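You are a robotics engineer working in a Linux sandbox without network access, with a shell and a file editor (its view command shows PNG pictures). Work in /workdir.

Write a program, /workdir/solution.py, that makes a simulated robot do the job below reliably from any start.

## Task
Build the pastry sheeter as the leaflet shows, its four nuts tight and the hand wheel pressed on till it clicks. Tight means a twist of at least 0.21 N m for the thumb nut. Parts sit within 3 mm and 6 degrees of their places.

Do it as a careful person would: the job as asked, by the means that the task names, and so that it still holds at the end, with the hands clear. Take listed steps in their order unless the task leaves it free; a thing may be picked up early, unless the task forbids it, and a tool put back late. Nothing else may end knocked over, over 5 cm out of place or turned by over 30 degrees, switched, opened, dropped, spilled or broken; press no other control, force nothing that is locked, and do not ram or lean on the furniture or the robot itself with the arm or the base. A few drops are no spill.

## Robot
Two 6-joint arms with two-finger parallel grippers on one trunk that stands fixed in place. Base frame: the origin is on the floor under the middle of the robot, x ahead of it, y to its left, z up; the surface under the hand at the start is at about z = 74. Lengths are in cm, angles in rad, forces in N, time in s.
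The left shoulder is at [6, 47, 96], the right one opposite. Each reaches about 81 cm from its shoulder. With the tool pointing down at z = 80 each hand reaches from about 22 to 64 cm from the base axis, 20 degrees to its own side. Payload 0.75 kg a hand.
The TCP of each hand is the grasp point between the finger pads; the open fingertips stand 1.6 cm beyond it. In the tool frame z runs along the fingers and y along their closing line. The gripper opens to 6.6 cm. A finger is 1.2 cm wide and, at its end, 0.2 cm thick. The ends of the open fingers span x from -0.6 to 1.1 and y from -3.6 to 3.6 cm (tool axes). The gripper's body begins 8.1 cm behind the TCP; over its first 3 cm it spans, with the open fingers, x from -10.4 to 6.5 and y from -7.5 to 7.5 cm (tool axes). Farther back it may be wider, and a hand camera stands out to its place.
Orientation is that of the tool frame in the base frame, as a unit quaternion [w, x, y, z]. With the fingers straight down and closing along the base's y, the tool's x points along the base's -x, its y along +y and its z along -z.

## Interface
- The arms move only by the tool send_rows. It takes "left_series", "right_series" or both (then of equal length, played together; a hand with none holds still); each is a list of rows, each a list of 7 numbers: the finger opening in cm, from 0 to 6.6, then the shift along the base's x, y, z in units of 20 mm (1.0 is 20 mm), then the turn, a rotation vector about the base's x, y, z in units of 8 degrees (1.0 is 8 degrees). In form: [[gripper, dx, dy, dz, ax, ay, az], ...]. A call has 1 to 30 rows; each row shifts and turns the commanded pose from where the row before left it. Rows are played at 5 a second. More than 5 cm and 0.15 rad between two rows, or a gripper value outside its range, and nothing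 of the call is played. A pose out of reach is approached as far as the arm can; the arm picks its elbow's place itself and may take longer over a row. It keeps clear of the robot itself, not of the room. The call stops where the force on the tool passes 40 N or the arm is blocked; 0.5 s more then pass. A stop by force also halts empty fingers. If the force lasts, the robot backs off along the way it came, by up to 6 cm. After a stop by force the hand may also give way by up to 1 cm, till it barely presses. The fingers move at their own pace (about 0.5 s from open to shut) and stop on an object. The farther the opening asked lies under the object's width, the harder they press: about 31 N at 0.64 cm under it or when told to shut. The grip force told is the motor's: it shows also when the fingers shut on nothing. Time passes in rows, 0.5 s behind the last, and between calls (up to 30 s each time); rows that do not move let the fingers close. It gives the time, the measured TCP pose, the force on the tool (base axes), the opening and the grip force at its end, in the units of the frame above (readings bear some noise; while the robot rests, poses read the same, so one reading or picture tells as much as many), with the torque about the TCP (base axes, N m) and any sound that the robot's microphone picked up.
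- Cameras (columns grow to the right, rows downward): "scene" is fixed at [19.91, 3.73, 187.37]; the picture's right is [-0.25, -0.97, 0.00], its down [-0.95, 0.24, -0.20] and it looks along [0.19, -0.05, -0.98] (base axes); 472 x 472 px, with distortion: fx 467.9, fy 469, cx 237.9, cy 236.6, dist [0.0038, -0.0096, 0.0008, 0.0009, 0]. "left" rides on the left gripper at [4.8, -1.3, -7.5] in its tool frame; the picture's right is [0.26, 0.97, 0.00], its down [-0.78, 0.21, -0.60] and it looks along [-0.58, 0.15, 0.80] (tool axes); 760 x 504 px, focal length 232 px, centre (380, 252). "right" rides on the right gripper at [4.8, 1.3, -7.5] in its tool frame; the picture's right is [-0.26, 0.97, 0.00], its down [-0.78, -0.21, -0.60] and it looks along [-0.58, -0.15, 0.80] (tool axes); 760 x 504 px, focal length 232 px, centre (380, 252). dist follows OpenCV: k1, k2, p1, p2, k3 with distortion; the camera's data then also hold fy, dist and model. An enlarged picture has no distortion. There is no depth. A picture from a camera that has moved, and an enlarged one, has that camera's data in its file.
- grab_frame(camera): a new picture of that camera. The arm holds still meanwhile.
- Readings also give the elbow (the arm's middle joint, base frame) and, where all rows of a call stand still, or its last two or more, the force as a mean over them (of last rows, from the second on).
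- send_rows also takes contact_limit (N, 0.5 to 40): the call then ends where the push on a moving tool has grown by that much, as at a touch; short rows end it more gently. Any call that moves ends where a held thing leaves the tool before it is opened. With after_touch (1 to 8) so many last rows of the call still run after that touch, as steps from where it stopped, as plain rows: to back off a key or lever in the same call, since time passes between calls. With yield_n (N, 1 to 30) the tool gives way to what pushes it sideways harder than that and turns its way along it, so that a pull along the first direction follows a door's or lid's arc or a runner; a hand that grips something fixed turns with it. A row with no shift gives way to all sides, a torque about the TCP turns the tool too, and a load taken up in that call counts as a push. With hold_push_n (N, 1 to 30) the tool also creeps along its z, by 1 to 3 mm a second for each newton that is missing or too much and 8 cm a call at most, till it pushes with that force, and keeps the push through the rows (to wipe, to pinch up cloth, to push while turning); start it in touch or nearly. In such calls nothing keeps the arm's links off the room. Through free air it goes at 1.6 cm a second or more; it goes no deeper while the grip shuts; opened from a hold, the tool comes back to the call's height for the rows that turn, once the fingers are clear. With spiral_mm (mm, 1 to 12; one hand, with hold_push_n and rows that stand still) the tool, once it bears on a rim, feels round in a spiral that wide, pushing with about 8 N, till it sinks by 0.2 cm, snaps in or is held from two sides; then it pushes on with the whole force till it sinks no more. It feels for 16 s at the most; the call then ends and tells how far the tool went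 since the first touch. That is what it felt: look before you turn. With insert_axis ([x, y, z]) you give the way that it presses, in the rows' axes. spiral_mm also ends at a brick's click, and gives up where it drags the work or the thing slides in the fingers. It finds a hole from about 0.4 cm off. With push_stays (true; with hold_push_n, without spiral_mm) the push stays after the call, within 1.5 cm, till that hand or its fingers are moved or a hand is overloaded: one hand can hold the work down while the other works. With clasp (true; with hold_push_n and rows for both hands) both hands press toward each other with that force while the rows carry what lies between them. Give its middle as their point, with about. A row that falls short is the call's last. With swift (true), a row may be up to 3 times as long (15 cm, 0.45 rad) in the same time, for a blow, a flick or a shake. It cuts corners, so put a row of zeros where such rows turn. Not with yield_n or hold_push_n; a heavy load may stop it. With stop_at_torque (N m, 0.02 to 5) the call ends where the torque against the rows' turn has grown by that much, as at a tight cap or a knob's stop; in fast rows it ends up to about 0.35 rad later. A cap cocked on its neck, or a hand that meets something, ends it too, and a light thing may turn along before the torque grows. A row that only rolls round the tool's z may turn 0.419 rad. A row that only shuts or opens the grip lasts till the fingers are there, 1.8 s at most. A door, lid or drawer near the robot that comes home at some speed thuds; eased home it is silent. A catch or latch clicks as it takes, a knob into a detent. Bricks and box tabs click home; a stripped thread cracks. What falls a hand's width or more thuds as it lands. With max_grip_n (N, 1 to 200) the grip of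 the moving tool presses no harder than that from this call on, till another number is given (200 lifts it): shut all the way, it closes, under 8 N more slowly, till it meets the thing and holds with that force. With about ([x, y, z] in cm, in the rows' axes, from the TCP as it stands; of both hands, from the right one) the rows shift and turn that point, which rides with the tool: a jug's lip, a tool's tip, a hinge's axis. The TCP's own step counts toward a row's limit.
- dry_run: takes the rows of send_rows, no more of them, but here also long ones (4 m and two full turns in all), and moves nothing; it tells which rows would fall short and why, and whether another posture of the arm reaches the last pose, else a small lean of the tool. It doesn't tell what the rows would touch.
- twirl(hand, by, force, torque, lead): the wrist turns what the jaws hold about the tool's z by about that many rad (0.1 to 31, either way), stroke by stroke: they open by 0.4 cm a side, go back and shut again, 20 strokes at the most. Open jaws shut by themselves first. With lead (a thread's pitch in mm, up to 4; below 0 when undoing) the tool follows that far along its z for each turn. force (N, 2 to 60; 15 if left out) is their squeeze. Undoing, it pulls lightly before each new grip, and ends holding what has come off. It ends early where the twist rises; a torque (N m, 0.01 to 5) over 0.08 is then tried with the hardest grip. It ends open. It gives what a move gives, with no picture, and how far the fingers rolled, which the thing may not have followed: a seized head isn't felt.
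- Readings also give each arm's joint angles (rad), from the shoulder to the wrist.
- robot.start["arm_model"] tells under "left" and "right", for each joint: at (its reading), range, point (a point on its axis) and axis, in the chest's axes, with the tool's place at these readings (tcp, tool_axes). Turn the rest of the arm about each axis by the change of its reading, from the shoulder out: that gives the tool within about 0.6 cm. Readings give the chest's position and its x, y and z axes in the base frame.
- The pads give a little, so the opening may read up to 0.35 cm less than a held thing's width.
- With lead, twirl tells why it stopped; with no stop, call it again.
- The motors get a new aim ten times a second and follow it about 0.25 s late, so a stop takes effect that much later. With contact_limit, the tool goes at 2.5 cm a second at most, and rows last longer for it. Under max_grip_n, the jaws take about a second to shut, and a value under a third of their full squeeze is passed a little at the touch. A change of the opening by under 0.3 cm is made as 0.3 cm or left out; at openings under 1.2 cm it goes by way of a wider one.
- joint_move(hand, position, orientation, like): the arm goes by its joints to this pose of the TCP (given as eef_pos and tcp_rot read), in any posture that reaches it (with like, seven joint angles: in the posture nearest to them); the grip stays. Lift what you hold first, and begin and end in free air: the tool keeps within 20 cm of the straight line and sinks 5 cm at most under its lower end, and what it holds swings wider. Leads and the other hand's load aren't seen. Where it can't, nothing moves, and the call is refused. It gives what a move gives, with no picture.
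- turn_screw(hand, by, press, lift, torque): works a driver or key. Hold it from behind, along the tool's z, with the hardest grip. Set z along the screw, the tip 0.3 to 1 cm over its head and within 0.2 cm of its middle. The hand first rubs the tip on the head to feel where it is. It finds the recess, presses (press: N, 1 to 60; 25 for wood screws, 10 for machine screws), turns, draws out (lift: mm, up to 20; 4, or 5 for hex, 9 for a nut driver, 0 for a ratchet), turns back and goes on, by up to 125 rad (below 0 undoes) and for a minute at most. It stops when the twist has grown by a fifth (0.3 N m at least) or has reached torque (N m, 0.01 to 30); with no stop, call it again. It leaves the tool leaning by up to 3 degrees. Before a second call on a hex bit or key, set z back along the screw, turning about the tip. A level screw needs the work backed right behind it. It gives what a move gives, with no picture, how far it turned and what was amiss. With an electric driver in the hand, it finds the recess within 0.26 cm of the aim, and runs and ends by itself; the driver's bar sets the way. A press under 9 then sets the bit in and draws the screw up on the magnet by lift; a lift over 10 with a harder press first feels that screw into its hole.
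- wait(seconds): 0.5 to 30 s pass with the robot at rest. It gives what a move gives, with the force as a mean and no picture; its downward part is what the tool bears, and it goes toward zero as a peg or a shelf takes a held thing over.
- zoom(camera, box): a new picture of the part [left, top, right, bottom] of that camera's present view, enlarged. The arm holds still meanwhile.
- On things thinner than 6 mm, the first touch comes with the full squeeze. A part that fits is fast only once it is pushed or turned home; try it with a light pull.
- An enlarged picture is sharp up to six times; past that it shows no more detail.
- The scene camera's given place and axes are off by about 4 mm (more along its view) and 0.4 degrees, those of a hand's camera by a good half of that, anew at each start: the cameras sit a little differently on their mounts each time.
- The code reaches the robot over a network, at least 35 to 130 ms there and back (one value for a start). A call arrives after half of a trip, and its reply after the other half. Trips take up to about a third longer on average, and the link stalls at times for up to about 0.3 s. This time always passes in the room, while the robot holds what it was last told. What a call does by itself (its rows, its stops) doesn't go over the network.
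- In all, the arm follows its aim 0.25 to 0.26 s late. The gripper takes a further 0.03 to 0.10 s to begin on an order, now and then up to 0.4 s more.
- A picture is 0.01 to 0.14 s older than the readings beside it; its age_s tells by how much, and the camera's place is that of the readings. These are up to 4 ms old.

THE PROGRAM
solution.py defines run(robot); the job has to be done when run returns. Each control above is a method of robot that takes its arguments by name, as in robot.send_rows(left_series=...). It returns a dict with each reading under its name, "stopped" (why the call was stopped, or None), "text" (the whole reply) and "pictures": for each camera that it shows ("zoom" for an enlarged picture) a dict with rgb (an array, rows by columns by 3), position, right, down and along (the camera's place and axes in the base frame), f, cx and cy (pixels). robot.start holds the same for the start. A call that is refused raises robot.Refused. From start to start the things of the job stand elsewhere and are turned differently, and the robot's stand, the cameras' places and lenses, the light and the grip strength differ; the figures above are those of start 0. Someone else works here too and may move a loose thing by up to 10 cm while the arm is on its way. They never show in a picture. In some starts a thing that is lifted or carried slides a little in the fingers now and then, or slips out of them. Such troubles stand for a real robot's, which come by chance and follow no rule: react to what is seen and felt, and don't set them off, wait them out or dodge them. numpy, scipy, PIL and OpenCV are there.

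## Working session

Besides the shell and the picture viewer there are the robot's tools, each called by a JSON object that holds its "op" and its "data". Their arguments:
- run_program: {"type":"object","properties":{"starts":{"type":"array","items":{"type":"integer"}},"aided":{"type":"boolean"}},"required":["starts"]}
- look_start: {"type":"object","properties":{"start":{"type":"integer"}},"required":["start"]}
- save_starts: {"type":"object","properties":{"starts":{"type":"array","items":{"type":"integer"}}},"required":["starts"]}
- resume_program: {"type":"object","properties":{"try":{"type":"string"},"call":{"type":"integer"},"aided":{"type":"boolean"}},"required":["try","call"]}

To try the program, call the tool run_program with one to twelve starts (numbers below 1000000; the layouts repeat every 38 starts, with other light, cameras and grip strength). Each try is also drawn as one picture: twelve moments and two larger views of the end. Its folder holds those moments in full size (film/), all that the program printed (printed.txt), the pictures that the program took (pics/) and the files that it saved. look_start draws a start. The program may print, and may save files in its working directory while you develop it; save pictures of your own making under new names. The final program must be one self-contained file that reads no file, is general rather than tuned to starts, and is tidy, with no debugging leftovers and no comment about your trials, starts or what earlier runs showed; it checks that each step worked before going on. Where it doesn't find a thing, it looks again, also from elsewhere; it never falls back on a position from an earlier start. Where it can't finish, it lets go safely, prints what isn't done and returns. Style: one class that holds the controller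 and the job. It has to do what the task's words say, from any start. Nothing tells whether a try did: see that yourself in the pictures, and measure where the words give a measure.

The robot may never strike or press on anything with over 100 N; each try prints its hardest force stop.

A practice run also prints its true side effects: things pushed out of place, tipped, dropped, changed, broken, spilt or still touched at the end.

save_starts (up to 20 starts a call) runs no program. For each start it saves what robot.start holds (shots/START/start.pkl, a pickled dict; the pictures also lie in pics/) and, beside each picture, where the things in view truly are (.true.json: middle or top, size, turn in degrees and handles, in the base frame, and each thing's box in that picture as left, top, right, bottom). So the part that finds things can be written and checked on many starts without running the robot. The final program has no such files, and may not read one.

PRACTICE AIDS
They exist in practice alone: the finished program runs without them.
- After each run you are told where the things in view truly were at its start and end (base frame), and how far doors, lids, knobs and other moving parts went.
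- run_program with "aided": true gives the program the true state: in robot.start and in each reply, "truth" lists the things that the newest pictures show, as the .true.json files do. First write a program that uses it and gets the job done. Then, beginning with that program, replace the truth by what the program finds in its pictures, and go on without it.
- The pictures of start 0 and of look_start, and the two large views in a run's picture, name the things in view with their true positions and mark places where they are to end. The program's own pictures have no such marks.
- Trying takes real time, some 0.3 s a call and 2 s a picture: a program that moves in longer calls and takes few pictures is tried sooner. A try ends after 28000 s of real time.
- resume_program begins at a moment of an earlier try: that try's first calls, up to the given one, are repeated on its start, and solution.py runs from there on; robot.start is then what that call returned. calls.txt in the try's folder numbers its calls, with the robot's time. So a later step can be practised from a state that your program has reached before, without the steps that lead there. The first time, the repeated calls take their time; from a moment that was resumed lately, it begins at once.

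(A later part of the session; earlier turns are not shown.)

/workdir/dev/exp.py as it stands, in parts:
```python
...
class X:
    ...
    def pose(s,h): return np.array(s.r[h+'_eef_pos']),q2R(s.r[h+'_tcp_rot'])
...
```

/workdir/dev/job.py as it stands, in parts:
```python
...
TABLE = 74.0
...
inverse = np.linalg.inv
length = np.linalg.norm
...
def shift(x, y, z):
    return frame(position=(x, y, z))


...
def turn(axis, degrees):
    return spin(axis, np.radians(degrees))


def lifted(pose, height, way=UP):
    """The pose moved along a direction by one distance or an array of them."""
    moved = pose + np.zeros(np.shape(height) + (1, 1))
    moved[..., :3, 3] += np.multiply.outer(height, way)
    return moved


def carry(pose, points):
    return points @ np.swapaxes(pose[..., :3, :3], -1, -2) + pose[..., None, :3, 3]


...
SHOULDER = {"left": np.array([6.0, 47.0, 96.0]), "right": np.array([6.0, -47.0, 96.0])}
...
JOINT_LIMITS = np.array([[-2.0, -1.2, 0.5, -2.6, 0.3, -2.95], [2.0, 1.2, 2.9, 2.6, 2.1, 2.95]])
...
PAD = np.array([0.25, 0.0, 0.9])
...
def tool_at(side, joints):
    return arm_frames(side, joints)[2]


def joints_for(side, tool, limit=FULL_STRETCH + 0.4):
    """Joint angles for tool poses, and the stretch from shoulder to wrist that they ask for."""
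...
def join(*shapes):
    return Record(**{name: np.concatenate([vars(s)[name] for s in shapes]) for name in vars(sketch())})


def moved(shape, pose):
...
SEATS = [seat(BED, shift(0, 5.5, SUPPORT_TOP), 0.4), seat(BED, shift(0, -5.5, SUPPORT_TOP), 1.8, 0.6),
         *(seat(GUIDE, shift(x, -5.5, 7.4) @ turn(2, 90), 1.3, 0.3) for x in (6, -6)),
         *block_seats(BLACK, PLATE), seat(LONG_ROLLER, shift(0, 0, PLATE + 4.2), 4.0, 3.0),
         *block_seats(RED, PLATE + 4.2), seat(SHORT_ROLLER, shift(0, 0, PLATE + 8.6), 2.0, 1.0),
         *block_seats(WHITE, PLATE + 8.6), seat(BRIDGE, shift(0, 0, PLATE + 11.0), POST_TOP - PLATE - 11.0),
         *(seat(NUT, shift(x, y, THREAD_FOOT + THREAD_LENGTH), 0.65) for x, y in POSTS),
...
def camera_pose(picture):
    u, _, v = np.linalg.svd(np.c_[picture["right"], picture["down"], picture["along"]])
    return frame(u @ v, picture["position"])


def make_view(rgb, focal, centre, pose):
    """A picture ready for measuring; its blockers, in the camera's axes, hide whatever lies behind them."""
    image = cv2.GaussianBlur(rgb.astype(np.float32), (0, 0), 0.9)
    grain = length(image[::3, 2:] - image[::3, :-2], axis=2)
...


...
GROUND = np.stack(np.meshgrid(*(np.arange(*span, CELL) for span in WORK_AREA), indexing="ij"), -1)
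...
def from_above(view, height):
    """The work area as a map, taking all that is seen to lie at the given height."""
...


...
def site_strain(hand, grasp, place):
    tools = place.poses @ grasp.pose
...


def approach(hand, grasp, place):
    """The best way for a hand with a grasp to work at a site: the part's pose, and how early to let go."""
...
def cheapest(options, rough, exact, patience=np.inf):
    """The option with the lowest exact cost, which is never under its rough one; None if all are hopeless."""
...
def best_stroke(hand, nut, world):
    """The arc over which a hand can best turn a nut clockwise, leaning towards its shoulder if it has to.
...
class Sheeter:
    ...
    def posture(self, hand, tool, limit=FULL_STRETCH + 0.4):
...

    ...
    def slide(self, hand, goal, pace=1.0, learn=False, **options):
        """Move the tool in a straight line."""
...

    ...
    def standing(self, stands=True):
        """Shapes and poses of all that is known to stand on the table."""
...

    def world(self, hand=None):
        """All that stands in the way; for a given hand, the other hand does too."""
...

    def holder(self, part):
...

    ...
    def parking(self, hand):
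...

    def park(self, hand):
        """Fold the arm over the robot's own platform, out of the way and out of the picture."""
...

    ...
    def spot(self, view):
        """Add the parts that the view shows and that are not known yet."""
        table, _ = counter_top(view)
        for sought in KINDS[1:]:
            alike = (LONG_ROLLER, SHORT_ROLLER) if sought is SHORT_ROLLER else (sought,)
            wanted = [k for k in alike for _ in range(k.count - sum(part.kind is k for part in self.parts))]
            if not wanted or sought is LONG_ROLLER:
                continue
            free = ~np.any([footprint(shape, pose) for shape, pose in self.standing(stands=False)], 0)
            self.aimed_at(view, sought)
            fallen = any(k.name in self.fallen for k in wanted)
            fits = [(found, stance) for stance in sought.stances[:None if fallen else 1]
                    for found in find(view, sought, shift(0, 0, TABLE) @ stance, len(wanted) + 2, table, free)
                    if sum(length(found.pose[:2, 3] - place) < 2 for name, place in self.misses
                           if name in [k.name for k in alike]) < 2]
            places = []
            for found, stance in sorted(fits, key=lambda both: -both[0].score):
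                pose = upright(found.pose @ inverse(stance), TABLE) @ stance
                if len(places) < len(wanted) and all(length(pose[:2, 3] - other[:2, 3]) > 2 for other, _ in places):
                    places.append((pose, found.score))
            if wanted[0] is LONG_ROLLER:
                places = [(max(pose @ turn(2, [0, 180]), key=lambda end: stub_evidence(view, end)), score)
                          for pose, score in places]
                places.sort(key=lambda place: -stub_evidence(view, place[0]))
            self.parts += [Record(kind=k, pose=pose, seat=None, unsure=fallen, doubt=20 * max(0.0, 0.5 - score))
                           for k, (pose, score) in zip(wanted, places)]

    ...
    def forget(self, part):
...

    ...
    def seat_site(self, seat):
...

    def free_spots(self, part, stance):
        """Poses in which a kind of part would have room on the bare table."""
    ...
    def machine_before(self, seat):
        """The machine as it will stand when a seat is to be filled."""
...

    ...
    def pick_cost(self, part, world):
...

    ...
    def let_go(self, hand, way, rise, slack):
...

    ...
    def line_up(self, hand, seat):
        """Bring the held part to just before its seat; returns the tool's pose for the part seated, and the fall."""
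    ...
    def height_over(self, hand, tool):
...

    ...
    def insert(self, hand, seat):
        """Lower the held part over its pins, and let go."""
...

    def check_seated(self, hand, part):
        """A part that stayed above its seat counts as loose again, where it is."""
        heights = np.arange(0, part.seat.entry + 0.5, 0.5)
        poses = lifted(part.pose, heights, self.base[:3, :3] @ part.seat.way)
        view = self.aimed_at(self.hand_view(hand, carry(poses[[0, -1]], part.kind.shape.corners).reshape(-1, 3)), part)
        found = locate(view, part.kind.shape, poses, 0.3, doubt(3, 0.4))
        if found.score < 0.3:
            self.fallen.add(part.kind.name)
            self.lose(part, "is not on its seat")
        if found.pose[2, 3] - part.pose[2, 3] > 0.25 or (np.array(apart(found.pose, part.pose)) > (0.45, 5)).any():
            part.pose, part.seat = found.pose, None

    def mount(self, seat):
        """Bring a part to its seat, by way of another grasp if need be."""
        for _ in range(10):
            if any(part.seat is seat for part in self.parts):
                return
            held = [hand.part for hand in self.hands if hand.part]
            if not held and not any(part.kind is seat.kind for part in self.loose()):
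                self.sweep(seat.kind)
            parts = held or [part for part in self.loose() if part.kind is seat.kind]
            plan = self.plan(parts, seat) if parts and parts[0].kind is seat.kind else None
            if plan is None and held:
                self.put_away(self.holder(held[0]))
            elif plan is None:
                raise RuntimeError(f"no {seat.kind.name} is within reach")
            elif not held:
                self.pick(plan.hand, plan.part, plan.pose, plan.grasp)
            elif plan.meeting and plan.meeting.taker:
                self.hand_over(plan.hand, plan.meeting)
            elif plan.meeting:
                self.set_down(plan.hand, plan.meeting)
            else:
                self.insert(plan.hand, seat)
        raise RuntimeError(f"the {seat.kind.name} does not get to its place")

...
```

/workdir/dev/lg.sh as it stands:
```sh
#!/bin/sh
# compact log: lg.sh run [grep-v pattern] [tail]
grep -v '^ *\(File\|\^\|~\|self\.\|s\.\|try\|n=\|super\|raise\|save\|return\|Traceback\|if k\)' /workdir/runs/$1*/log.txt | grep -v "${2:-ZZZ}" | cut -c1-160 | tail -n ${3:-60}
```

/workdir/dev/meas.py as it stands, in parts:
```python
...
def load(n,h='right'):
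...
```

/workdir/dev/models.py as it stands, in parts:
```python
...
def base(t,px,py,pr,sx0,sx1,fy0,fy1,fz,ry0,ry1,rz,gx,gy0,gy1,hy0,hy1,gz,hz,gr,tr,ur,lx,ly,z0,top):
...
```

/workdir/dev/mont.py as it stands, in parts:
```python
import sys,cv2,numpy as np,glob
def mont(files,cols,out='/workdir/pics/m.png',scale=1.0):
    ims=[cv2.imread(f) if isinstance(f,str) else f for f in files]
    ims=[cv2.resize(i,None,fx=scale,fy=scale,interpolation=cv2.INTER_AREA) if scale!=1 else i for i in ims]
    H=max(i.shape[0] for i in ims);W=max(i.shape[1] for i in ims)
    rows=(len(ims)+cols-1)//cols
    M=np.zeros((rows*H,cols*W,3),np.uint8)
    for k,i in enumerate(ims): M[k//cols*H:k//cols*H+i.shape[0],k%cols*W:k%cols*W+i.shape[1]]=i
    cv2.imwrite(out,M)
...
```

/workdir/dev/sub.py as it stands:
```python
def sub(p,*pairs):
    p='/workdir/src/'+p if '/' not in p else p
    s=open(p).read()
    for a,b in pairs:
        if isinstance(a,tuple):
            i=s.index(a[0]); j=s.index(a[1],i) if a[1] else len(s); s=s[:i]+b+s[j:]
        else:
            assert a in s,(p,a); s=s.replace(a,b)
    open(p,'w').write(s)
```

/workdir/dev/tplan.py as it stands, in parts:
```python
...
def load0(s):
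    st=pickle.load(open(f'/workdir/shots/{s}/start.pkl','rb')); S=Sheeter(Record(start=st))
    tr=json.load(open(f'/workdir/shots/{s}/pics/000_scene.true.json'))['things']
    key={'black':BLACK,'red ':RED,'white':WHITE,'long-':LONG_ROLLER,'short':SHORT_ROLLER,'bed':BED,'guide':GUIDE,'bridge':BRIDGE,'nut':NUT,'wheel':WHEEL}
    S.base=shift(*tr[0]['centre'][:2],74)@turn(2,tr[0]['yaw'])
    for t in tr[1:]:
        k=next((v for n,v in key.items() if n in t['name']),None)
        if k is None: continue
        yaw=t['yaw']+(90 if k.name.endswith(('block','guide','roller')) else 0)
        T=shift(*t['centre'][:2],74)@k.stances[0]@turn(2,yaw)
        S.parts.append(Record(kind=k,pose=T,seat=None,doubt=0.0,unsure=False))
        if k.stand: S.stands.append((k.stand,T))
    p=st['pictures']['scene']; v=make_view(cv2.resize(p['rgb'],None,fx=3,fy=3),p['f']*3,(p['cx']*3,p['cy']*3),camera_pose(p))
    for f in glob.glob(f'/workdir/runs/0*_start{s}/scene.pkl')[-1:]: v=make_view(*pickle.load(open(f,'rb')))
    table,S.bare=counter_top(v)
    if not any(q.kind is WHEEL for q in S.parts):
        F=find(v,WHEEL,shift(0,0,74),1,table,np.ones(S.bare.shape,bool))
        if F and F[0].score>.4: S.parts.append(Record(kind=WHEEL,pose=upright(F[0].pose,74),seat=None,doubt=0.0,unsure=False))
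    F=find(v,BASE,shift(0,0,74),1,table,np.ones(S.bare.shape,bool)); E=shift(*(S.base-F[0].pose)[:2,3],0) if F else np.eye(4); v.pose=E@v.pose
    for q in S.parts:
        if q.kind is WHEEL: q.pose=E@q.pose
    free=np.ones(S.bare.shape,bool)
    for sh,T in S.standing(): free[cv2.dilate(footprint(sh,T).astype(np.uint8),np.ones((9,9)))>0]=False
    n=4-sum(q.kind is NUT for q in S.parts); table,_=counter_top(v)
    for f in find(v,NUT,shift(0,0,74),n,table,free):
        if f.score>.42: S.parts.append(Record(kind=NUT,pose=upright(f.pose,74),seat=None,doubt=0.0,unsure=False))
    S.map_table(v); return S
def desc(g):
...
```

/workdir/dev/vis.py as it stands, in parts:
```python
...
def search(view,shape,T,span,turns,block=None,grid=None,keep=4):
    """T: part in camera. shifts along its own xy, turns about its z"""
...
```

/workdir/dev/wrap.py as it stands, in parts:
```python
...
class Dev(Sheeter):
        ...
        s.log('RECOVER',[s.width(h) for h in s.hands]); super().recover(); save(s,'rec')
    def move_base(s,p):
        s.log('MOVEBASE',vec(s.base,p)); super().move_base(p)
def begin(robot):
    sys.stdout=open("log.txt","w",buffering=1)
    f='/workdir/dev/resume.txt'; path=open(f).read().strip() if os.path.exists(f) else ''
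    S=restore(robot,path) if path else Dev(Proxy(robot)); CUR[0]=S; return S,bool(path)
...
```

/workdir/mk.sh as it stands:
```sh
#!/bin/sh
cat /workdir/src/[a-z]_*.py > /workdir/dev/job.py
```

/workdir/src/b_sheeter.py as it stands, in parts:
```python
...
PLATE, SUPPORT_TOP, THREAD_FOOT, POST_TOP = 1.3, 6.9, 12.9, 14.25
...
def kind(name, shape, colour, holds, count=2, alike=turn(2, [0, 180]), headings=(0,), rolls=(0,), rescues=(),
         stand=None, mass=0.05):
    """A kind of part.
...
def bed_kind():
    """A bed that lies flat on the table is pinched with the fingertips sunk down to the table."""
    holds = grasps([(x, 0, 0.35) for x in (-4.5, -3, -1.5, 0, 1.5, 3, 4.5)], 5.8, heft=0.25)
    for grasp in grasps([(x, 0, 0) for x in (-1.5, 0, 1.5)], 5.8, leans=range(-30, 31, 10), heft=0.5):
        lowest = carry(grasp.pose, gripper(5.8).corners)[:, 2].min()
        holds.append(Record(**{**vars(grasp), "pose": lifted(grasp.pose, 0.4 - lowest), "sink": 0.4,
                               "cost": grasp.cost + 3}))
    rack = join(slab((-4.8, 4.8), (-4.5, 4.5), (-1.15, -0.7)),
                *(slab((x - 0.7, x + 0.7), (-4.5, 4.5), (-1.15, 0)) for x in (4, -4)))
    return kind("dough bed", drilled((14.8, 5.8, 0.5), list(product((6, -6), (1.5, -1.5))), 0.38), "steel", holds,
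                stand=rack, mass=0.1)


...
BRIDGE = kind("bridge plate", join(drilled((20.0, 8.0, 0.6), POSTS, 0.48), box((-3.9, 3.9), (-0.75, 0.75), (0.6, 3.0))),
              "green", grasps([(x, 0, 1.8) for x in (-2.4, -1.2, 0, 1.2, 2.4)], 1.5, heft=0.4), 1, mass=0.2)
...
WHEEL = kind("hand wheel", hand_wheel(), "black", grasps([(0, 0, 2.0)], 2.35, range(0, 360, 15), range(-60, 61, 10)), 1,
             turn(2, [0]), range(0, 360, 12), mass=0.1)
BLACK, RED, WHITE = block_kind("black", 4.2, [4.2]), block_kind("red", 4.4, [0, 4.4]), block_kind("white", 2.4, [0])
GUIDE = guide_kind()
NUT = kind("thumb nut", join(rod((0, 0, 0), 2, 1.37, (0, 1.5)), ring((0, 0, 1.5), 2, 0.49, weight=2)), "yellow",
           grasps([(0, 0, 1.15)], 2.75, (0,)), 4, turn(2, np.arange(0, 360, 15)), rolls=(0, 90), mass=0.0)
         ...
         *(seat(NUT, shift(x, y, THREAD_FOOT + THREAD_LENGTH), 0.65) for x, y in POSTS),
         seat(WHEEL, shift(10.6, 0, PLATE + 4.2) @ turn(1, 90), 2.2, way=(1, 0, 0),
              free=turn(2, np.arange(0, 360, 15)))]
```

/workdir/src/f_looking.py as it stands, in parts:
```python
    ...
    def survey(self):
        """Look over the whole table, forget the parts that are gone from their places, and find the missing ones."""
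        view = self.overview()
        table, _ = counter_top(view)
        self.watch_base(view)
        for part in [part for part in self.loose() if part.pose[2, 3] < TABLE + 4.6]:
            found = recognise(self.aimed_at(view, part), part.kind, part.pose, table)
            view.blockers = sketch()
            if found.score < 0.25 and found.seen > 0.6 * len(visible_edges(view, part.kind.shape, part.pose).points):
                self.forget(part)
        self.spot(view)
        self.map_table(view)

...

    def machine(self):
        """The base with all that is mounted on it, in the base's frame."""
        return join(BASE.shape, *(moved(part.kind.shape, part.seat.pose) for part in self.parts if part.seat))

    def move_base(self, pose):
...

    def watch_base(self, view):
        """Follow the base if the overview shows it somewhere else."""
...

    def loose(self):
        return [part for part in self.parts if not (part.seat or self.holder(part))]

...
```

{"op": "run_program", "data": {"starts": [14], "aided": true}}

```text
start 14: the program ran to its end; ended at 112 s after 72 calls; force stops 0; side effects: none; picture: runs/035_start14/film.png
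truly, at the start (base frame, cm): sheeter base middle [41.5, 3.1, 81.1], turned -87.0 degrees; black bearing block middle [26.4, -12.0, 76.1], turned -66.0 degrees; black bearing block middle [28.5, -17.5, 76.1], turned -90.0 degrees; red bearing block middle [26.7, -22.4, 76.2], turned -79.0 degrees; red bearing block middle [28.5, -27.5, 76.2], turned -90.0 degrees; white bearing block middle [28.4, -32.6, 75.2], turned -93.0 degrees; white bearing block middle [29.5, -37.1, 75.2], turned -93.0 degrees; long-axle roller middle [27.3, 32.3, 77.0], turned -176.0 degrees; short-axle roller middle [34.8, 34.3, 77.0], turned -176.0 degrees; steel dough bed middle [44.9, 33.5, 75.4], turned -92.0 degrees; yellow dough guide middle [49.2, -15.3, 74.9], turned 15.0 degrees; steel dough bed middle [53.9, 33.3, 75.4], turned -92.0 degrees; yellow dough guide middle [53.2, -12.9, 74.9], turned -177.0 degrees; bridge plate middle [40.7, -21.7, 75.5], turned -92.0 degrees; thumb nut middle [28.0, 11.9, 74.7], turned 152.0 degrees; thumb nut middle [52.7, 18.0, 74.7], turned -82.0 degrees
truly, at the end (base frame, cm): sheeter base middle [41.5, 3.1, 81.1], turned -87.0 degrees; black bearing block middle [26.4, -12.0, 76.1], turned -66.0 degrees; black bearing block middle [28.5, -17.5, 76.1], turned -90.0 degrees; red bearing block middle [26.7, -22.4, 76.2], turned -79.0 degrees; red bearing block middle [28.5, -27.5, 76.2], turned -90.0 degrees; white bearing block middle [28.4, -32.6, 75.2], turned -93.0 degrees; white bearing block middle [29.5, -37.1, 75.2], turned -93.0 degrees; long-axle roller middle [27.3, 32.3, 77.0], turned -176.0 degrees; short-axle roller middle [34.8, 34.3, 77.0], turned -176.0 degrees; steel dough bed middle [44.9, 33.5, 75.4], turned -92.0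 degrees; yellow dough guide middle [49.2, -15.3, 74.9], turned 15.0 degrees; steel dough bed middle [53.9, 33.3, 75.4], turned -92.0 degrees; yellow dough guide middle [53.2, -12.9, 74.9], turned -177.0 degrees; bridge plate middle [40.7, -21.7, 75.5], turned -92.0 degrees; thumb nut middle [28.0, 11.9, 74.7], turned 152.0 degrees; thumb nut middle [52.7, 18.0, 74.7], turned -82.0 degrees
```

```bash
cd /workdir; head -1 runs/035*/log.txt | cut -c1-700; sh dev/lg.sh 035 sight_base 12; python3 - <<'EOF'
import json,glob
for s in range(20):
    t=json.load(open(f'/workdir/shots/{s}/pics/000_scene.true.json'))['things'][0]
    print(s,t['centre'][:2],t['yaw'],end=' | ')
EOF
```

```text
[{'name': 'sheeter base', 'centre': [41.5, 3.1, 81.1], 'size': [22.0, 18.0, 14.3], 'yaw': -87.0, 'tilt': 0, 'foot_top_z': [74.0, 88.3]}, {'name': 'black bearing block', 'centre': [26.4, -12.0, 76.1], 'size': [2.0, 8.0, 4.2], 'yaw': -66.0, 'tilt': 0, 'foot_top_z': [74.0, 78.2]}, {'name': 'black bearing block', 'centre': [28.5, -17.5, 76.1], 'size': [2.0, 8.0, 4.2], 'yaw': -90.0, 'tilt': 0, 'foot_top_z': [74.0, 78.2]}, {'name': 'red bearing block', 'centre': [26.7, -22.4, 76.2], 'size': [2.0, 8.0, 4.4], 'yaw': -79.0, 'tilt': 0, 'foot_top_z': [74.0, 78.4]}, {'name': 'red bearing block', 'centre': [28.5, -27.5, 76.2], 'size': [2.0, 8.0, 4.4], 'yaw': -90.0, 'tilt': 0, 'foot_top_z': [74.0, 78.4]},
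    left [-0.08  0.16 -0.26  1.2  -1.88 -2.73] mm[ 0.9 -1.2 -0.8] deg[ 0.1 -0.1 -0.1]
    right [-0.65 -0.15 -0.02  2.64 -3.02  2.66] mm[ 1.2 -1.3  0.9] deg[-0.2  0.1  0.1]
60 t81 survey brpl(42,-21) dobe(46,34) dobe(55,34) loro(28,34) shro(36,35) hawh(53,-34) rebl(28,-22) rebl(30,-27) blbl(27,-12) blbl(30,-17) whbl(30,-32) whbl(31
    61 shut 0.00
[(1.1900888800550889e-15, array([-0.3])), (1.1900888800550889e-15, array([-1.3])), (1.1900888800550889e-15, array([-0.3])), (1.1900888800550889e-15, array([0.36
    64 settle 1 mm[ 0.3 -0.9 -0.4] deg[0.  0.2 0.3]
    65 slide [-0.8  0.3 -0. ] F[ -9. -12.   4.] d48.2
    66 slide [-4.7  0.5  0. ] F[-14. -15.   7.] d48.4
    67 slide [-8.6  0.5 -0.1] F[-19. -20.   9.] d48.7
    68 slide [-12.7   0.6  -0. ] F[-25. -23.  12.] d48.9
    69 slide [-0.2 -0.6 -1.7] F[10. 14. -7.] d47.9
    70 slide [-0.5  0.5 -1. ] F[ 1.  0. -9.] d48.1
0 [46.4, 2.0] -90.0 | 1 [47.0, -12.5] -90.0 | 2 [42.0, -7.5] -90.0 | 3 [42.0, 2.5] -90.0 | 4 [49.6, -11.5] -176.0 | 5 [42.0, -17.5] -90.0 | 6 [42.0, 2.5] -90.0 | 7 [49.1, 2.0] 87.0 | 8 [40.9, -2.5] -90.0 | 9 [51.5, -15.0] -3.0 | 10 [48.7, -3.2] -93.0 | 11 [46.9, 2.2] -91.0 | 12 [41.9, -16.4] -87.0 | 13 [42.6, -8.3] -87.0 | 14 [41.5, 3.1] -87.0 | 15 [46.1, -0.3] -87.0 | 16 [47.0, 7.5] -90.0 | 17 [48.6, 2.5] 96.0 | 18 [42.5, 3.5] -92.0 | 19 [42.0, -2.5] -90.0 | 
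```

```bash
cd /workdir; cat > /tmp/e.py <<'EOF'
import sys; sys.path.insert(0,'/workdir/dev')
from sub import sub
sub('f_looking.py',(('    def machine(self):','    def loose(self):'),''),('        self.watch_base(view)\n',''))
sub('b_sheeter.py',('shift(10.6, 0, PLATE + 4.2) @ turn(1, 90), 2.2','shift(10.8, 0, PLATE + 4.2) @ turn(1, 90), 2.0'))
sub('/workdir/dev/wrap.py',(("    def move_base(s,p):","def begin"),''))
EOF
python3 /tmp/e.py; ./mk.sh; ls /tmp/lay* 2>/dev/null | wc -l; ls runs/*/scene.pkl; export OMP_NUM_THREADS=1 OPENBLAS_NUM_THREADS=1; (timeout 560 python3 dev/tplan.py 0 1 2 3 4 5 6 7 8 9 > /tmp/a.txt 2>&1 &  timeout 560 python3 dev/tplan.py 10 11 12 13 14 15 16 17 18 19 > /tmp/b.txt 2>&1; wait); cat /tmp/a.txt /tmp/b.txt
```

```text
20
runs/012_start0/scene.pkl
runs/012_start1/scene.pkl
runs/012_start10/scene.pkl
runs/012_start13/scene.pkl
runs/012_start3/scene.pkl
runs/012_start4/scene.pkl
runs/012_start6/scene.pkl
runs/012_start9/scene.pkl
runs/013_start19/scene.pkl
runs/016_start19/scene.pkl
runs/016_start5/scene.pkl
runs/017_start14/scene.pkl
runs/017_start17/scene.pkl
runs/017_start19/scene.pkl
runs/017_start5/scene.pkl
runs/022_start14/scene.pkl
runs/022_start17/scene.pkl
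runs/022_start19/scene.pkl
runs/022_start5/scene.pkl
runs/023_start14/scene.pkl
runs/023_start15/scene.pkl
runs/023_start19/scene.pkl
runs/035_start14/scene.pkl
0 33s dobe 8 l+0.0/-30 | GUI:NONE | loro 8 l+0.0/+20 f3.0 | rebl 7 r+0.0/-20 >Tr+0.0/-20 | whbl 10 r+0.0/-10 >Tr+0.0/-10 | thnu 9 r+0.0/-10 >Tr+0.0/-10 | hawh 8 r+0.0/-30
1 57s BED:NONE | BED:NONE | dogu 10 l+0.0/+20* >Tl+0.0/+20* | dogu 13 r-1.5/+30 f0.3 | blbl 18 r+3.2/+10 >Tr+3.2/+10 | loro 9 r+1.5/-20 f3.0 | NUT:NONE | hawh 8 r+0.0/+30
2 38s BED:NONE | dogu 12 l+0.0/+30* >Tl+0.0/+30* f0.3 | dogu 49 r+0.0/+25 >Tr+0.0/+25 f0.3 | blbl 11 r+0.0/+20 f3.4 | loro 10 l+0.0/+30 f3.0
3 25s GUI:NONE | blbl 11 r+0.0/-30 >Tr+0.0/-30 | loro 6 l+0.0/+10 f3.0 | hawh 8 r+0.0/+30
4 23s dobe 14 l+0.0/-20 >Tl+0.0/-20 | BED:NONE | dogu 9 r+0.0/+10* f0.3 | dogu 8 r+0.0/+30* f0.3 | blbl 27 r+1.6/-40 f3.4 | loro 12 r+1.5/-30 f3.0 | rebl 13 r+3.2/-40 | whbl 14 r-3.2/+40 | hawh 8 r+0.0/+40
5 54s BED:NONE | BED:NONE | loro 7 r+0.0/-20 f3.0 | hawh 10 r+0.0/+20
6 10s dogu 10 r+0.0/-20 >Tr+0.0/-20 | blbl 10 r+0.0/-0 >Tr+0.0/-0 | loro 6 l+0.0/+10 f3.0 | whbl 10 r+0.0/+10 >Tr+0.0/+10 | NUT:NONE | hawh 8 r+0.0/+30
7 7s BED:NONE | GUI:NONE | GUI:NONE | blbl 11 r+0.0/+0 >Tr+0.0/+0 | loro 8 l+0.0/-30 f3.0 | whbl 10 r+0.0/+0 >Tr+0.0/+0 | brpl 7 r-1.2/+30
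8 16s BLO:NONE | loro 7 l+0.0/+20 f3.0 | whbl 10 r-3.2/+40 | hawh 9 r+0.0/+40
9 59s dobe 14 l+0.0/+10 >Tl+0.0/+10 | dobe 15 l+0.0/-20 >Tl+0.0/-20 | dogu 9 r+0.0/+10* f0.3 | blbl 20 r+0.0/-40 f4.0 | loro 20 l+1.5/+0 >Ar-1.5/-0 f3.0 | rebl 9 r+0.0/-40 f0.3 | rebl 10 r+0.0/+14 >Tr+0.0/+14 f0.3 | shro 12 l-1.5/+20 f0.7 | whbl 7 r-3.2/+30 | WHE:NONE
10 22s dobe 17 l+0.0/-0 >Tl+0.0/-0 | dobe 7 l-1.5/+20 | dogu 16 r+0.0/+25 >Tr+0.0/+25 f0.3 | dogu 23 r-0.0/+40 >Tr-0.0/+40 | blbl 14 r+0.0/-10 >Tr+0.0/-10 | loro 11 l+0.0/+30 f3.0 | rebl 8 r+0.0/-0 >Tr+0.0/-0 | whbl 10 r+0.0/-0 >Tr+0.0/-0 | thnu 8 l+0.0/-30 | hawh 8 r+0.0/+30
11 12s dobe 8 l+0.0/+30 | dobe 11 l+0.0/+10 | dogu 11 r+0.0/+20* >Tr+0.0/+20* | dogu 39 r+0.0/+33 >Tr+0.0/+33 f0.3 | blbl 7 r+0.0/+10 f2.2 | blbl 14 r-1.6/+30 >Tr-1.6/+30 | loro 8 l+0.0/+20 f3.0 | whbl 10 r+0.0/-10 >Tr+0.0/-10 | thnu 10 l+0.0/+40 | hawh 8 r+0.0/+30
12 70s dobe 17 r-1.5/+30 | BED:NONE | loro 8 r+0.0/-20 f3.0 | thnu 9 l+0.0/+40 | NUT:NONE | hawh 8 r+0.0/+30
13 57s BED:NONE | blbl 10 r+0.0/-30 f3.7 | loro 12 l+0.0/+30 f3.0 | thnu 18 r+0.0/-20 | hawh 8 r+0.0/-30
14 7s blbl 9 r+0.0/+0 >Tr+0.0/+0 | loro 6 l+0.0/+10 f3.0 | whbl 10 r+0.0/+10 >Tr+0.0/+10
15 10s dobe 9 l+0.0/+30 | blbl 12 r+0.0/+0 >Tr+0.0/+0 | loro 8 l+0.0/+30 f3.0 | whbl 11 r+0.0/-10 >Tr+0.0/-10 | hawh 11 r+0.0/-40
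16 15s dobe 13 l-1.5/-0 | GUI:NONE | blbl 11 r+0.0/-30 f3.7 | blbl 13 r+0.0/-0 >Tr+0.0/-0 | loro 6 l+0.0/+10 f3.0 | rebl 9 r+0.0/+0 >Tr+0.0/+0 | whbl 14 r+0.0/+20 >Tr+0.0/+20 | brpl 10 r+1.2/-40 | hawh 9 r+0.0/+40
17 19s dobe 8 l+0.0/-30 | GUI:NONE | dogu 18 r+0.0/-0 >Tr+0.0/-0 | blbl 10 r+0.0/-0 >Tr+0.0/-0 | loro 9 l+0.0/-20 f3.0 | whbl 10 r+0.0/-10 >Tr+0.0/-10 | brpl 8 r+0.0/-0 >Tr+0.0/-0 | hawh 11 r+0.0/+10 >Tr+0.0/+10
18 16s dogu 28 r+1.5/-50 >Al+1.5/-20 f0.3 | blbl 9 r+0.0/-0 >Tr+0.0/-0 | loro 6 l+0.0/+10 f3.0 | whbl 10 r+0.0/-10 >Tr+0.0/-10 | thnu 9 r+0.0/+40 | hawh 8 r+0.0/+30
19 17s dobe 7 l+0.0/+30 | blbl 12 r+0.0/+0 >Tr+0.0/+0 | loro 7 l+0.0/+20 f3.0 | whbl 17 r-3.2/+40 | thnu 10 r+0.0/+30 | hawh 8 r+0.0/+30
```

```bash
cd /workdir; cat > dev/diag2.py <<'EOF'
from tplan import *
for s in map(int,sys.argv[1:]):
    S=load(s); W=S.world(); o=[]
    for i,seat in enumerate(SEATS):
        g=S.seat_site(seat); g.world=S.machine_before(seat)
        T=[(h,x) for h in S.hands for x in seat.kind.grasps if x.final and not x.sink]
        def ex(h,x):
            a=approach(h,x,g); return Record(cost=a.cost+x.cost,h=h,x=x)
        b=cheapest(T,[x.cost+site_strain(h,x,g).min() for h,x in T],ex)
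        if not b or b.cost>9: o.append('S%d%s(%.0f,%.0f):%s'%(i,seat.kind.name.split()[-1][:3],*g.poses[0][:2,3],'%.0f%s%s'%(b.cost,b.h.side[0],desc(b.x)) if b else 'NONE'))
    for p in S.parts:
        c=S.pick_cost(p,W)
        if c>9: o.append('P%s(%.0f,%.0f,%.0f°,d%.0f):%.0f'%(p.kind.name[:2]+p.kind.name.split()[-1][:3],*p.pose[:2,3],np.degrees(np.arctan2(p.pose[1,0],p.pose[0,0]))%180,min(length((p.pose[:3,3]-x)[:2]) for x in SHOULDER.values()),c))
    print(s,len(S.parts),' '.join(o),flush=True)
EOF
cd dev; export OMP_NUM_THREADS=1 OPENBLAS_NUM_THREADS=1; (python3 diag2.py 0 1 2 3 4 5 6 7 8 9 > /tmp/a.txt 2>&1 &  python3 diag2.py 10 11 12 13 14 15 16 17 18 19 > /tmp/b.txt 2>&1; wait); cat /tmp/a.txt /tmp/b.txt
```

```text
0 18 Pdogui(59,-9,127°,d65):50
1 18 Pthnut(63,-8,150°,d69):9
2 17 
3 17 Pdogui(59,3,85°,d69):11
4 18 S5blo(58,-11):20r+0.0/-40 S8blo(58,-11):10r-1.6/+40 Pdobed(61,9,81°,d67):50
5 18 
6 18 Pthnut(58,0,26°,d70):11
7 17 S1bed(55,2):17l-3.0/-50 S2gui(55,8):NONE S3gui(54,-4):NONE Pdobed(61,24,98°,d60):11
8 18 Pblblo(56,-5,127°,d65):50
9 18 S4blo(60,-15):17r+0.0/-40 S17whe(62,-16):NONE
10 18 Pdogui(72,-27,59°,d69):13
11 18 Pdogui(62,-6,12°,d69):25 Pdobed(60,32,76°,d56):10
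12 18 
13 18 
14 16 
15 18 
16 17 S4blo(47,-1):9r-1.6/-40 Pdogui(63,6,53°,d70):50 Pdobed(61,29,83°,d58):13
17 18 S2gui(53,9):NONE
18 18 Pdogui(56,-1,88°,d68):19
19 18 
```

```bash
cd /workdir; cat > dev/maps.py <<'EOF'
from tplan import *
ims=[]
for s in map(int,sys.argv[1:]):
    S=load(s); p=S.robot.start['pictures']['scene']; v=make_view(cv2.resize(p['rgb'],None,fx=3,fy=3),p['f']*3,(p['cx']*3,p['cy']*3),camera_pose(p))
    for f in glob.glob(f'/workdir/runs/0*_start{s}/scene.pkl')[-1:]: v=make_view(*pickle.load(open(f,'rb')))
    im=from_above(v,75.0).clip(0,255).astype(np.uint8)
    d=np.min([length(GROUND-x[:2],axis=2) for x in SHOULDER.values()],0)
    for x in SHOULDER.values(): im[np.abs(length(GROUND-x[:2],axis=2)-58.3)<.12]=(255,0,0)
    e=S.bare^(cv2.erode(S.bare.astype(np.uint8),np.ones((3,3)))>0); im[e]=(0,0,255)
    im=np.ascontiguousarray(im[::-1,::-1,::-1]); cv2.putText(im,str(s),(5,25),0,.9,(0,255,255),2); ims.append(im[40:])
while len(ims)%3: ims.append(0*ims[0])
cv2.imwrite('/workdir/pics/m.png',np.vstack([np.hstack(ims[i:i+3]) for i in range(0,len(ims),3)]))
EOF
cd dev; python3 maps.py 0 1 2 4 5 7 8 9 12 13 16 17
```

```text
(no output)
```

View /workdir/pics/m.png

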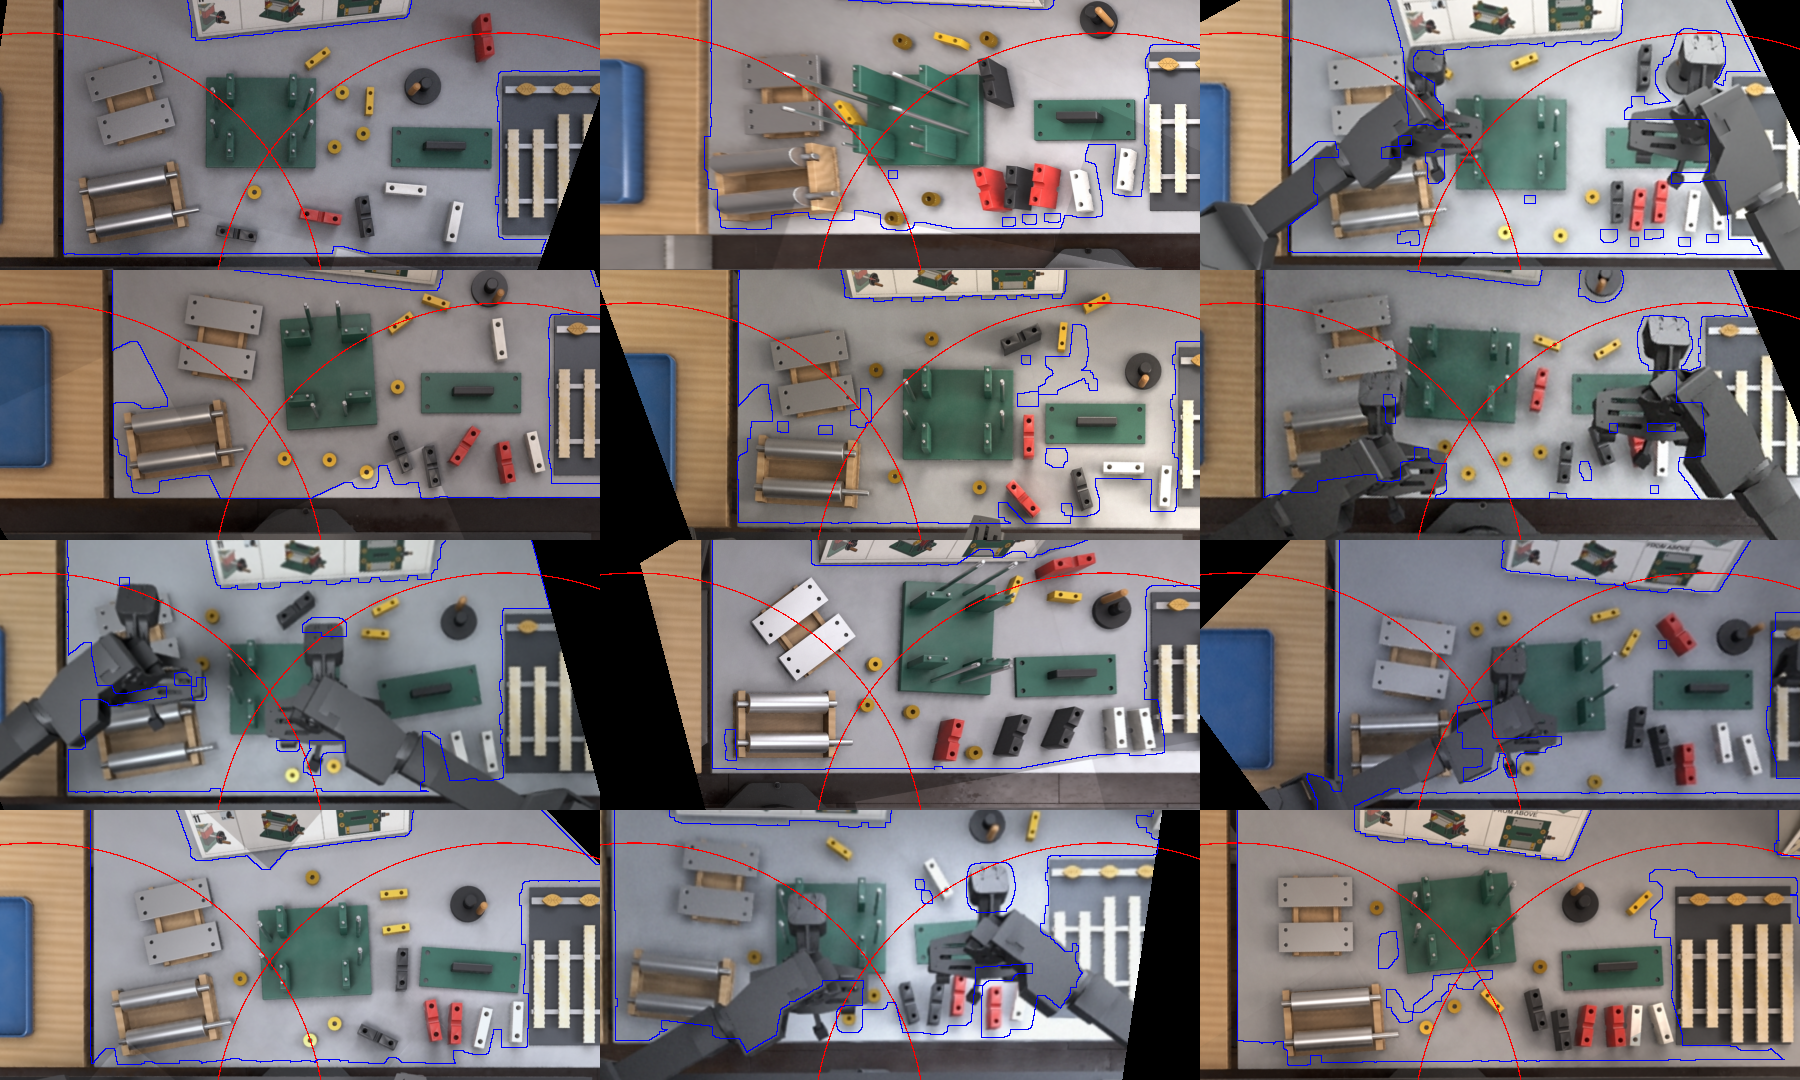

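```bash
cd /workdir; cat > /tmp/e.py <<'EOF'
import sys; sys.path.insert(0,'/workdir/dev')
from sub import sub
sub('h_job.py',
('''    def check_seated(self''','''    def press_on(self, hand, seat):
        """Push the held wheel onto the axle until it clicks, and try it with a light pull."""
        wheel = hand.part
        tool, _ = self.line_up(hand, seat)
        self.slide(hand, lifted(tool, seat.entry - 0.3, hand.way_out), 0.6)
        for force in (10, 20, 26, 30):
            self.seek(hand, hand.way_out, force)
            if re.search(r"heard:.*(snap|click)", self.reading["text"]):
                break
        else:
            raise RuntimeError("the hand wheel does not click")
        self.slide(hand, lifted(self.tool(hand), np.clip(-self.height_over(hand, tool), 0.1, 0.3), hand.way_out))
        self.feel(hand)
        wheel.seat, wheel.fast = seat, True
        self.let_go(hand, -self.tool(hand)[:3, 2], 4.0, 0.6)

    def check_seated(self'''),
('''            else:
                self.insert(plan.hand, seat)''','''            elif seat.kind is WHEEL:
                self.press_on(plan.hand, seat)
            else:
                self.insert(plan.hand, seat)'''))
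s=open('/workdir/src/h_job.py').read()+'''
    def part_on(self, seat):
        return next((part for part in self.parts if part.seat is seat), None)

    def complete(self, seat):
        self.mount(seat)
        if seat.kind is NUT and not self.part_on(seat).fast:
            self.tighten(self.part_on(seat))
'''
open('/workdir/src/h_job.py','w').write(s)
sub('f_looking.py',('seat=None, unsure=fallen,','seat=None, fast=False, unsure=fallen,'))
sub('b_sheeter.py',('for x in (-4.5, -3, -1.5, 0, 1.5, 3, 4.5)], 5.8, heft=0.25)','for x in (-6, -4.5, -3, -1.5, 0, 1.5, 3, 4.5, 6)], 5.8, heft=0.25)'))
EOF
python3 /tmp/e.py; ./mk.sh; cat > dev/mock.py <<'EOF'
from tplan import *
import job
job.joint_play=lambda *a:(np.zeros(6),np.zeros(6))
def nm(k): return k.name[:2]+k.name.split()[-1][:2]
def desc(g):
    z=g.pose[:3,2]; return '%+.1f/%+.0f%s'%(carry(g.pose,PAD[None])[0,0],np.degrees(np.arcsin(np.clip(z[0] if abs(z[1])<.05 else np.hypot(*z[:2]),-1,1))),('*' if abs(g.pose[0,1])>.7 else '')+('' if g.final else '~'))
class Mock(Sheeter):
    def joints(s,h): return h.aim.copy()
    def width(s,h): return h.grasp.width if h.part else h.opening
    def send(s,h,aims,**k):
        A=np.array(aims); d=joints_for(h.side,tool_at(h.side,A))[1]; s.dmax=max(s.dmax,d.max()); s.calls+=(len(A)+29)//30; s.rows+=len(A)
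        if (A<JOINT_LIMITS[0]-.25).any() or (A>JOINT_LIMITS[1]+.12).any(): s.out.append('LIM%s'%np.flatnonzero(((A<JOINT_LIMITS[0]-.25)|(A>JOINT_LIMITS[1]+.12)).any(0)))
        h.aim=A[-1]
    def seek(s,h,way,force=6): s.reading={'text':'heard: snap'}
    def grips(s,*a): return True
    def sight(s,h,part,span): part.unsure=False
    def feel(s,h):
        g=h.grasp
        if g.square is not None and SQUARE: h.grasp=Record(**{**vars(g),'pose':g.square})
        h.grasp.cost=0.0; h.part.pose=s.tool(h)@inverse(h.grasp.pose)
    def sight_base(s,*a): return Record(pose=s.base,score=1,seen=200)
    def check_seated(s,*a): pass
    def survey(s):
        for h in s.hands: s.park(h)
    def sweep(s,k): pass
    def take_command(s,*a): pass
    def pick(s,h,part,pose,g):
        s.out.append('%s%s%s'%('>A' if s.holder(part) else '',h.side[0],desc(g))); super().pick(h,part,pose,g)
    def set_down(s,h,spot,*a,**k): s.out.append('>T(%.0f,%.0f)'%tuple(spot.pose[:2,3])); super().set_down(h,spot,*a,**k)
    def plan(s,*a,**k):
        p=super().plan(*a,**k)
        if p: s.cost=max(s.cost,p.cost)
        return p
    def tighten(s,nut):
        foot=shift(*nut.pose[:2,3],TABLE+THREAD_FOOT); world=join(*(moved(sh,T) for sh,T in s.standing() if T is not nut.pose))
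        st=max((best_stroke(h,foot,world) for h in s.hands),key=lambda x:x.worth)
        if not st.worth: raise RuntimeError('no stroke')
        lean=np.degrees(np.arccos(-st.grasp[2,2]))
        if lean>15 or st.arc<1: s.out.append('STROKE%.0f/%.1f'%(lean,st.arc)); s.cost=max(s.cost,15)
        nut.fast=True
SQUARE=True
def make(n):
    S=load(n%100); rng=np.random.default_rng(n); S.__class__=Mock
    for h in S.hands:
        h.offsets=np.radians(rng.normal(size=6)*(.4,.4,.4,2.3,2.3,2.3))*(n>=100); h.aim=S.posture(h,S.parking(h))
    for p in S.parts: p.fast=False
    small=[p for p in S.parts if p.kind.stand is None and p.kind is not BRIDGE]
    kinds=[k for k in (NUT,WHEEL,GUIDE,BLACK,RED,WHITE) for _ in range(k.count-sum(p.kind is k for p in S.parts))]
    if n>=100:
        for i in rng.choice(len(small),4,replace=False): S.forget(small[i]); kinds.append(small[i].kind)
    for k in kinds:
        P=S.free_spots(k,np.eye(4)); d=np.min([length((P[:,:3,3]-x)[:,:2],axis=1) for x in SHOULDER.values()],0)
        P=P[(d<69)&(P[:,0,3]>25)&(P[:,1,3]<S.base[1,3]+20)&(P[:,1,3]>S.base[1,3]-45)]
        S.parts.append(Record(kind=k,pose=P[rng.integers(len(P))]@turn(2,rng.uniform(-5,5)),seat=None,doubt=0.0,unsure=False,fast=False))
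    S.calls=S.rows=0; return S
def step(S,name,f,*a):
    S.out=[]; S.cost=0; S.dmax=0; t=time.time(); ok=True
    try: f(*a)
    except RuntimeError as e:
        S.out.append('FAIL '+str(e)[:40]); ok=False
        for h in S.hands: h.part=h.grasp=None; h.aim=S.posture(h,S.parking(h))
    t=time.time()-t
    if not ok or S.cost>SHOW or S.dmax>59.3 or t>15 or any(x.startswith('LIM') for x in S.out): S.lines.append('%s c%.0f %s%s%s'%(name,S.cost,' '.join(S.out[:7]+S.out[7:][-1:]),' d%.1f'%S.dmax if S.dmax>58.9 else '',' %.0fs'%t if t>8 else ''))
    return ok
import os
SHOW=float(os.environ.get('SHOW',18))
def simulate(n):
    S=make(n); S.lines=[]; t0=time.time(); good=step(S,'ahead',S.fetch_ahead)
    for i,seat in enumerate(SEATS):
        if not step(S,'%d%s'%(i,nm(seat.kind)),S.complete,seat):
            good=False; p=S.part_on(seat) or next(p for p in S.parts if p.kind is seat.kind and not p.seat); p.seat=seat; p.pose=S.base@seat.pose
    return '%d %s %.0fs: %s'%(n,'ok' if good else 'BAD',time.time()-t0,' | '.join(S.lines))
if __name__=='__main__':
    from multiprocessing import Pool
    cv2.setNumThreads(1)
    ns=[n for a in sys.argv[1:] for n in (range(int(a.split('-')[0]),int(a.split('-')[-1])+1))]
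    with Pool(2) as P:
        for l in P.imap(simulate,ns): print(l,flush=True)
EOF
cd dev; export OMP_NUM_THREADS=1 OPENBLAS_NUM_THREADS=1; timeout 570 python3 mock.py 0-19
```

```text
0 BAD 45s: 3dogu c0 FAIL no dough guide is within reach | 17hawh c8 r+0.0/-30 28s
1 ok 64s: ahead c19 r+0.0/+30* >T(49,-31) r+0.0/+40 >T(41,-40) | 0dobe c19 l-6.0/+20 >Ar+0.0/+30 20s | 1dobe c19 l+6.0/-20 >Ar+0.0/-30 12s | 5blbl c18 r+3.2/+10 >T(44,-29) r+0.0/+20
2 ok 51s: 0dobe c19 l+6.0/-20 >Ar+0.0/+30 23s
3 ok 37s: ahead c20 l+0.0/+40* >T(55,43) l+0.0/+30 >T(41,44) | 17hawh c8 r+0.0/+30 19s
4 BAD 33s: 1dobe c0 FAIL no dough bed is within reach | 5blbl c27 r+1.6/-40 d59.0
5 ok 72s: 0dobe c18 l+6.0/-20 >Ar+0.0/-30 25s | 1dobe c19 l+6.0/-20 >Ar+0.0/+30 17s
6 ok 22s: ahead c19 l+0.0/+40 >T(39,43)
7 BAD 33s: 1dobe c0 FAIL no dough bed is within reach | 2dogu c0 FAIL no dough guide is within reach | 3dogu c0 FAIL no dough guide is within reach | 17hawh c13 r+0.0/+30 >T(30,-2) l+0.0/+20 18s
8 BAD 24s: 5blbl c0 FAIL no black block is within reach
9 BAD 74s: 4blbl c20 r+0.0/-40 | 6loro c20 l+1.5/+0 >Ar-1.5/-0 11s | 9shro c12 l-1.5/+20 >Ar-1.5/+10 44s | 17hawh c0 FAIL no hand wheel is within reach
10 ok 36s: 3dogu c23 r-0.0/+40~ >T(36,8) l+0.0/+10
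11 ok 23s: ahead c38 r+0.0/+33~ >T(31,-2)
12 ok 82s: 0dobe c17 r+1.5/-30 25s | 1dobe c19 l+6.0/-20 >Ar+0.0/+30 13s | 17hawh c8 r+0.0/+30 21s
13 ok 71s: 0dobe c19 l+6.0/-20 >Ar+0.0/+30 25s | 17hawh c8 r+0.0/-30 19s
14 ok 17s: 
15 ok 20s: 
16 BAD 26s: 3dogu c0 FAIL no dough guide is within reach
17 BAD 52s: 2dogu c0 FAIL no dough guide is within reach | 3dogu c18 r+0.0/-0 >T(27,-8) l+0.0/+50* | 17hawh c11 r+0.0/+10 >T(30,-0) l+0.0/-30 32s
18 ok 32s: 3dogu c28 r+1.5/-50 >Al+1.5/-20 13s
19 ok 28s: 
```

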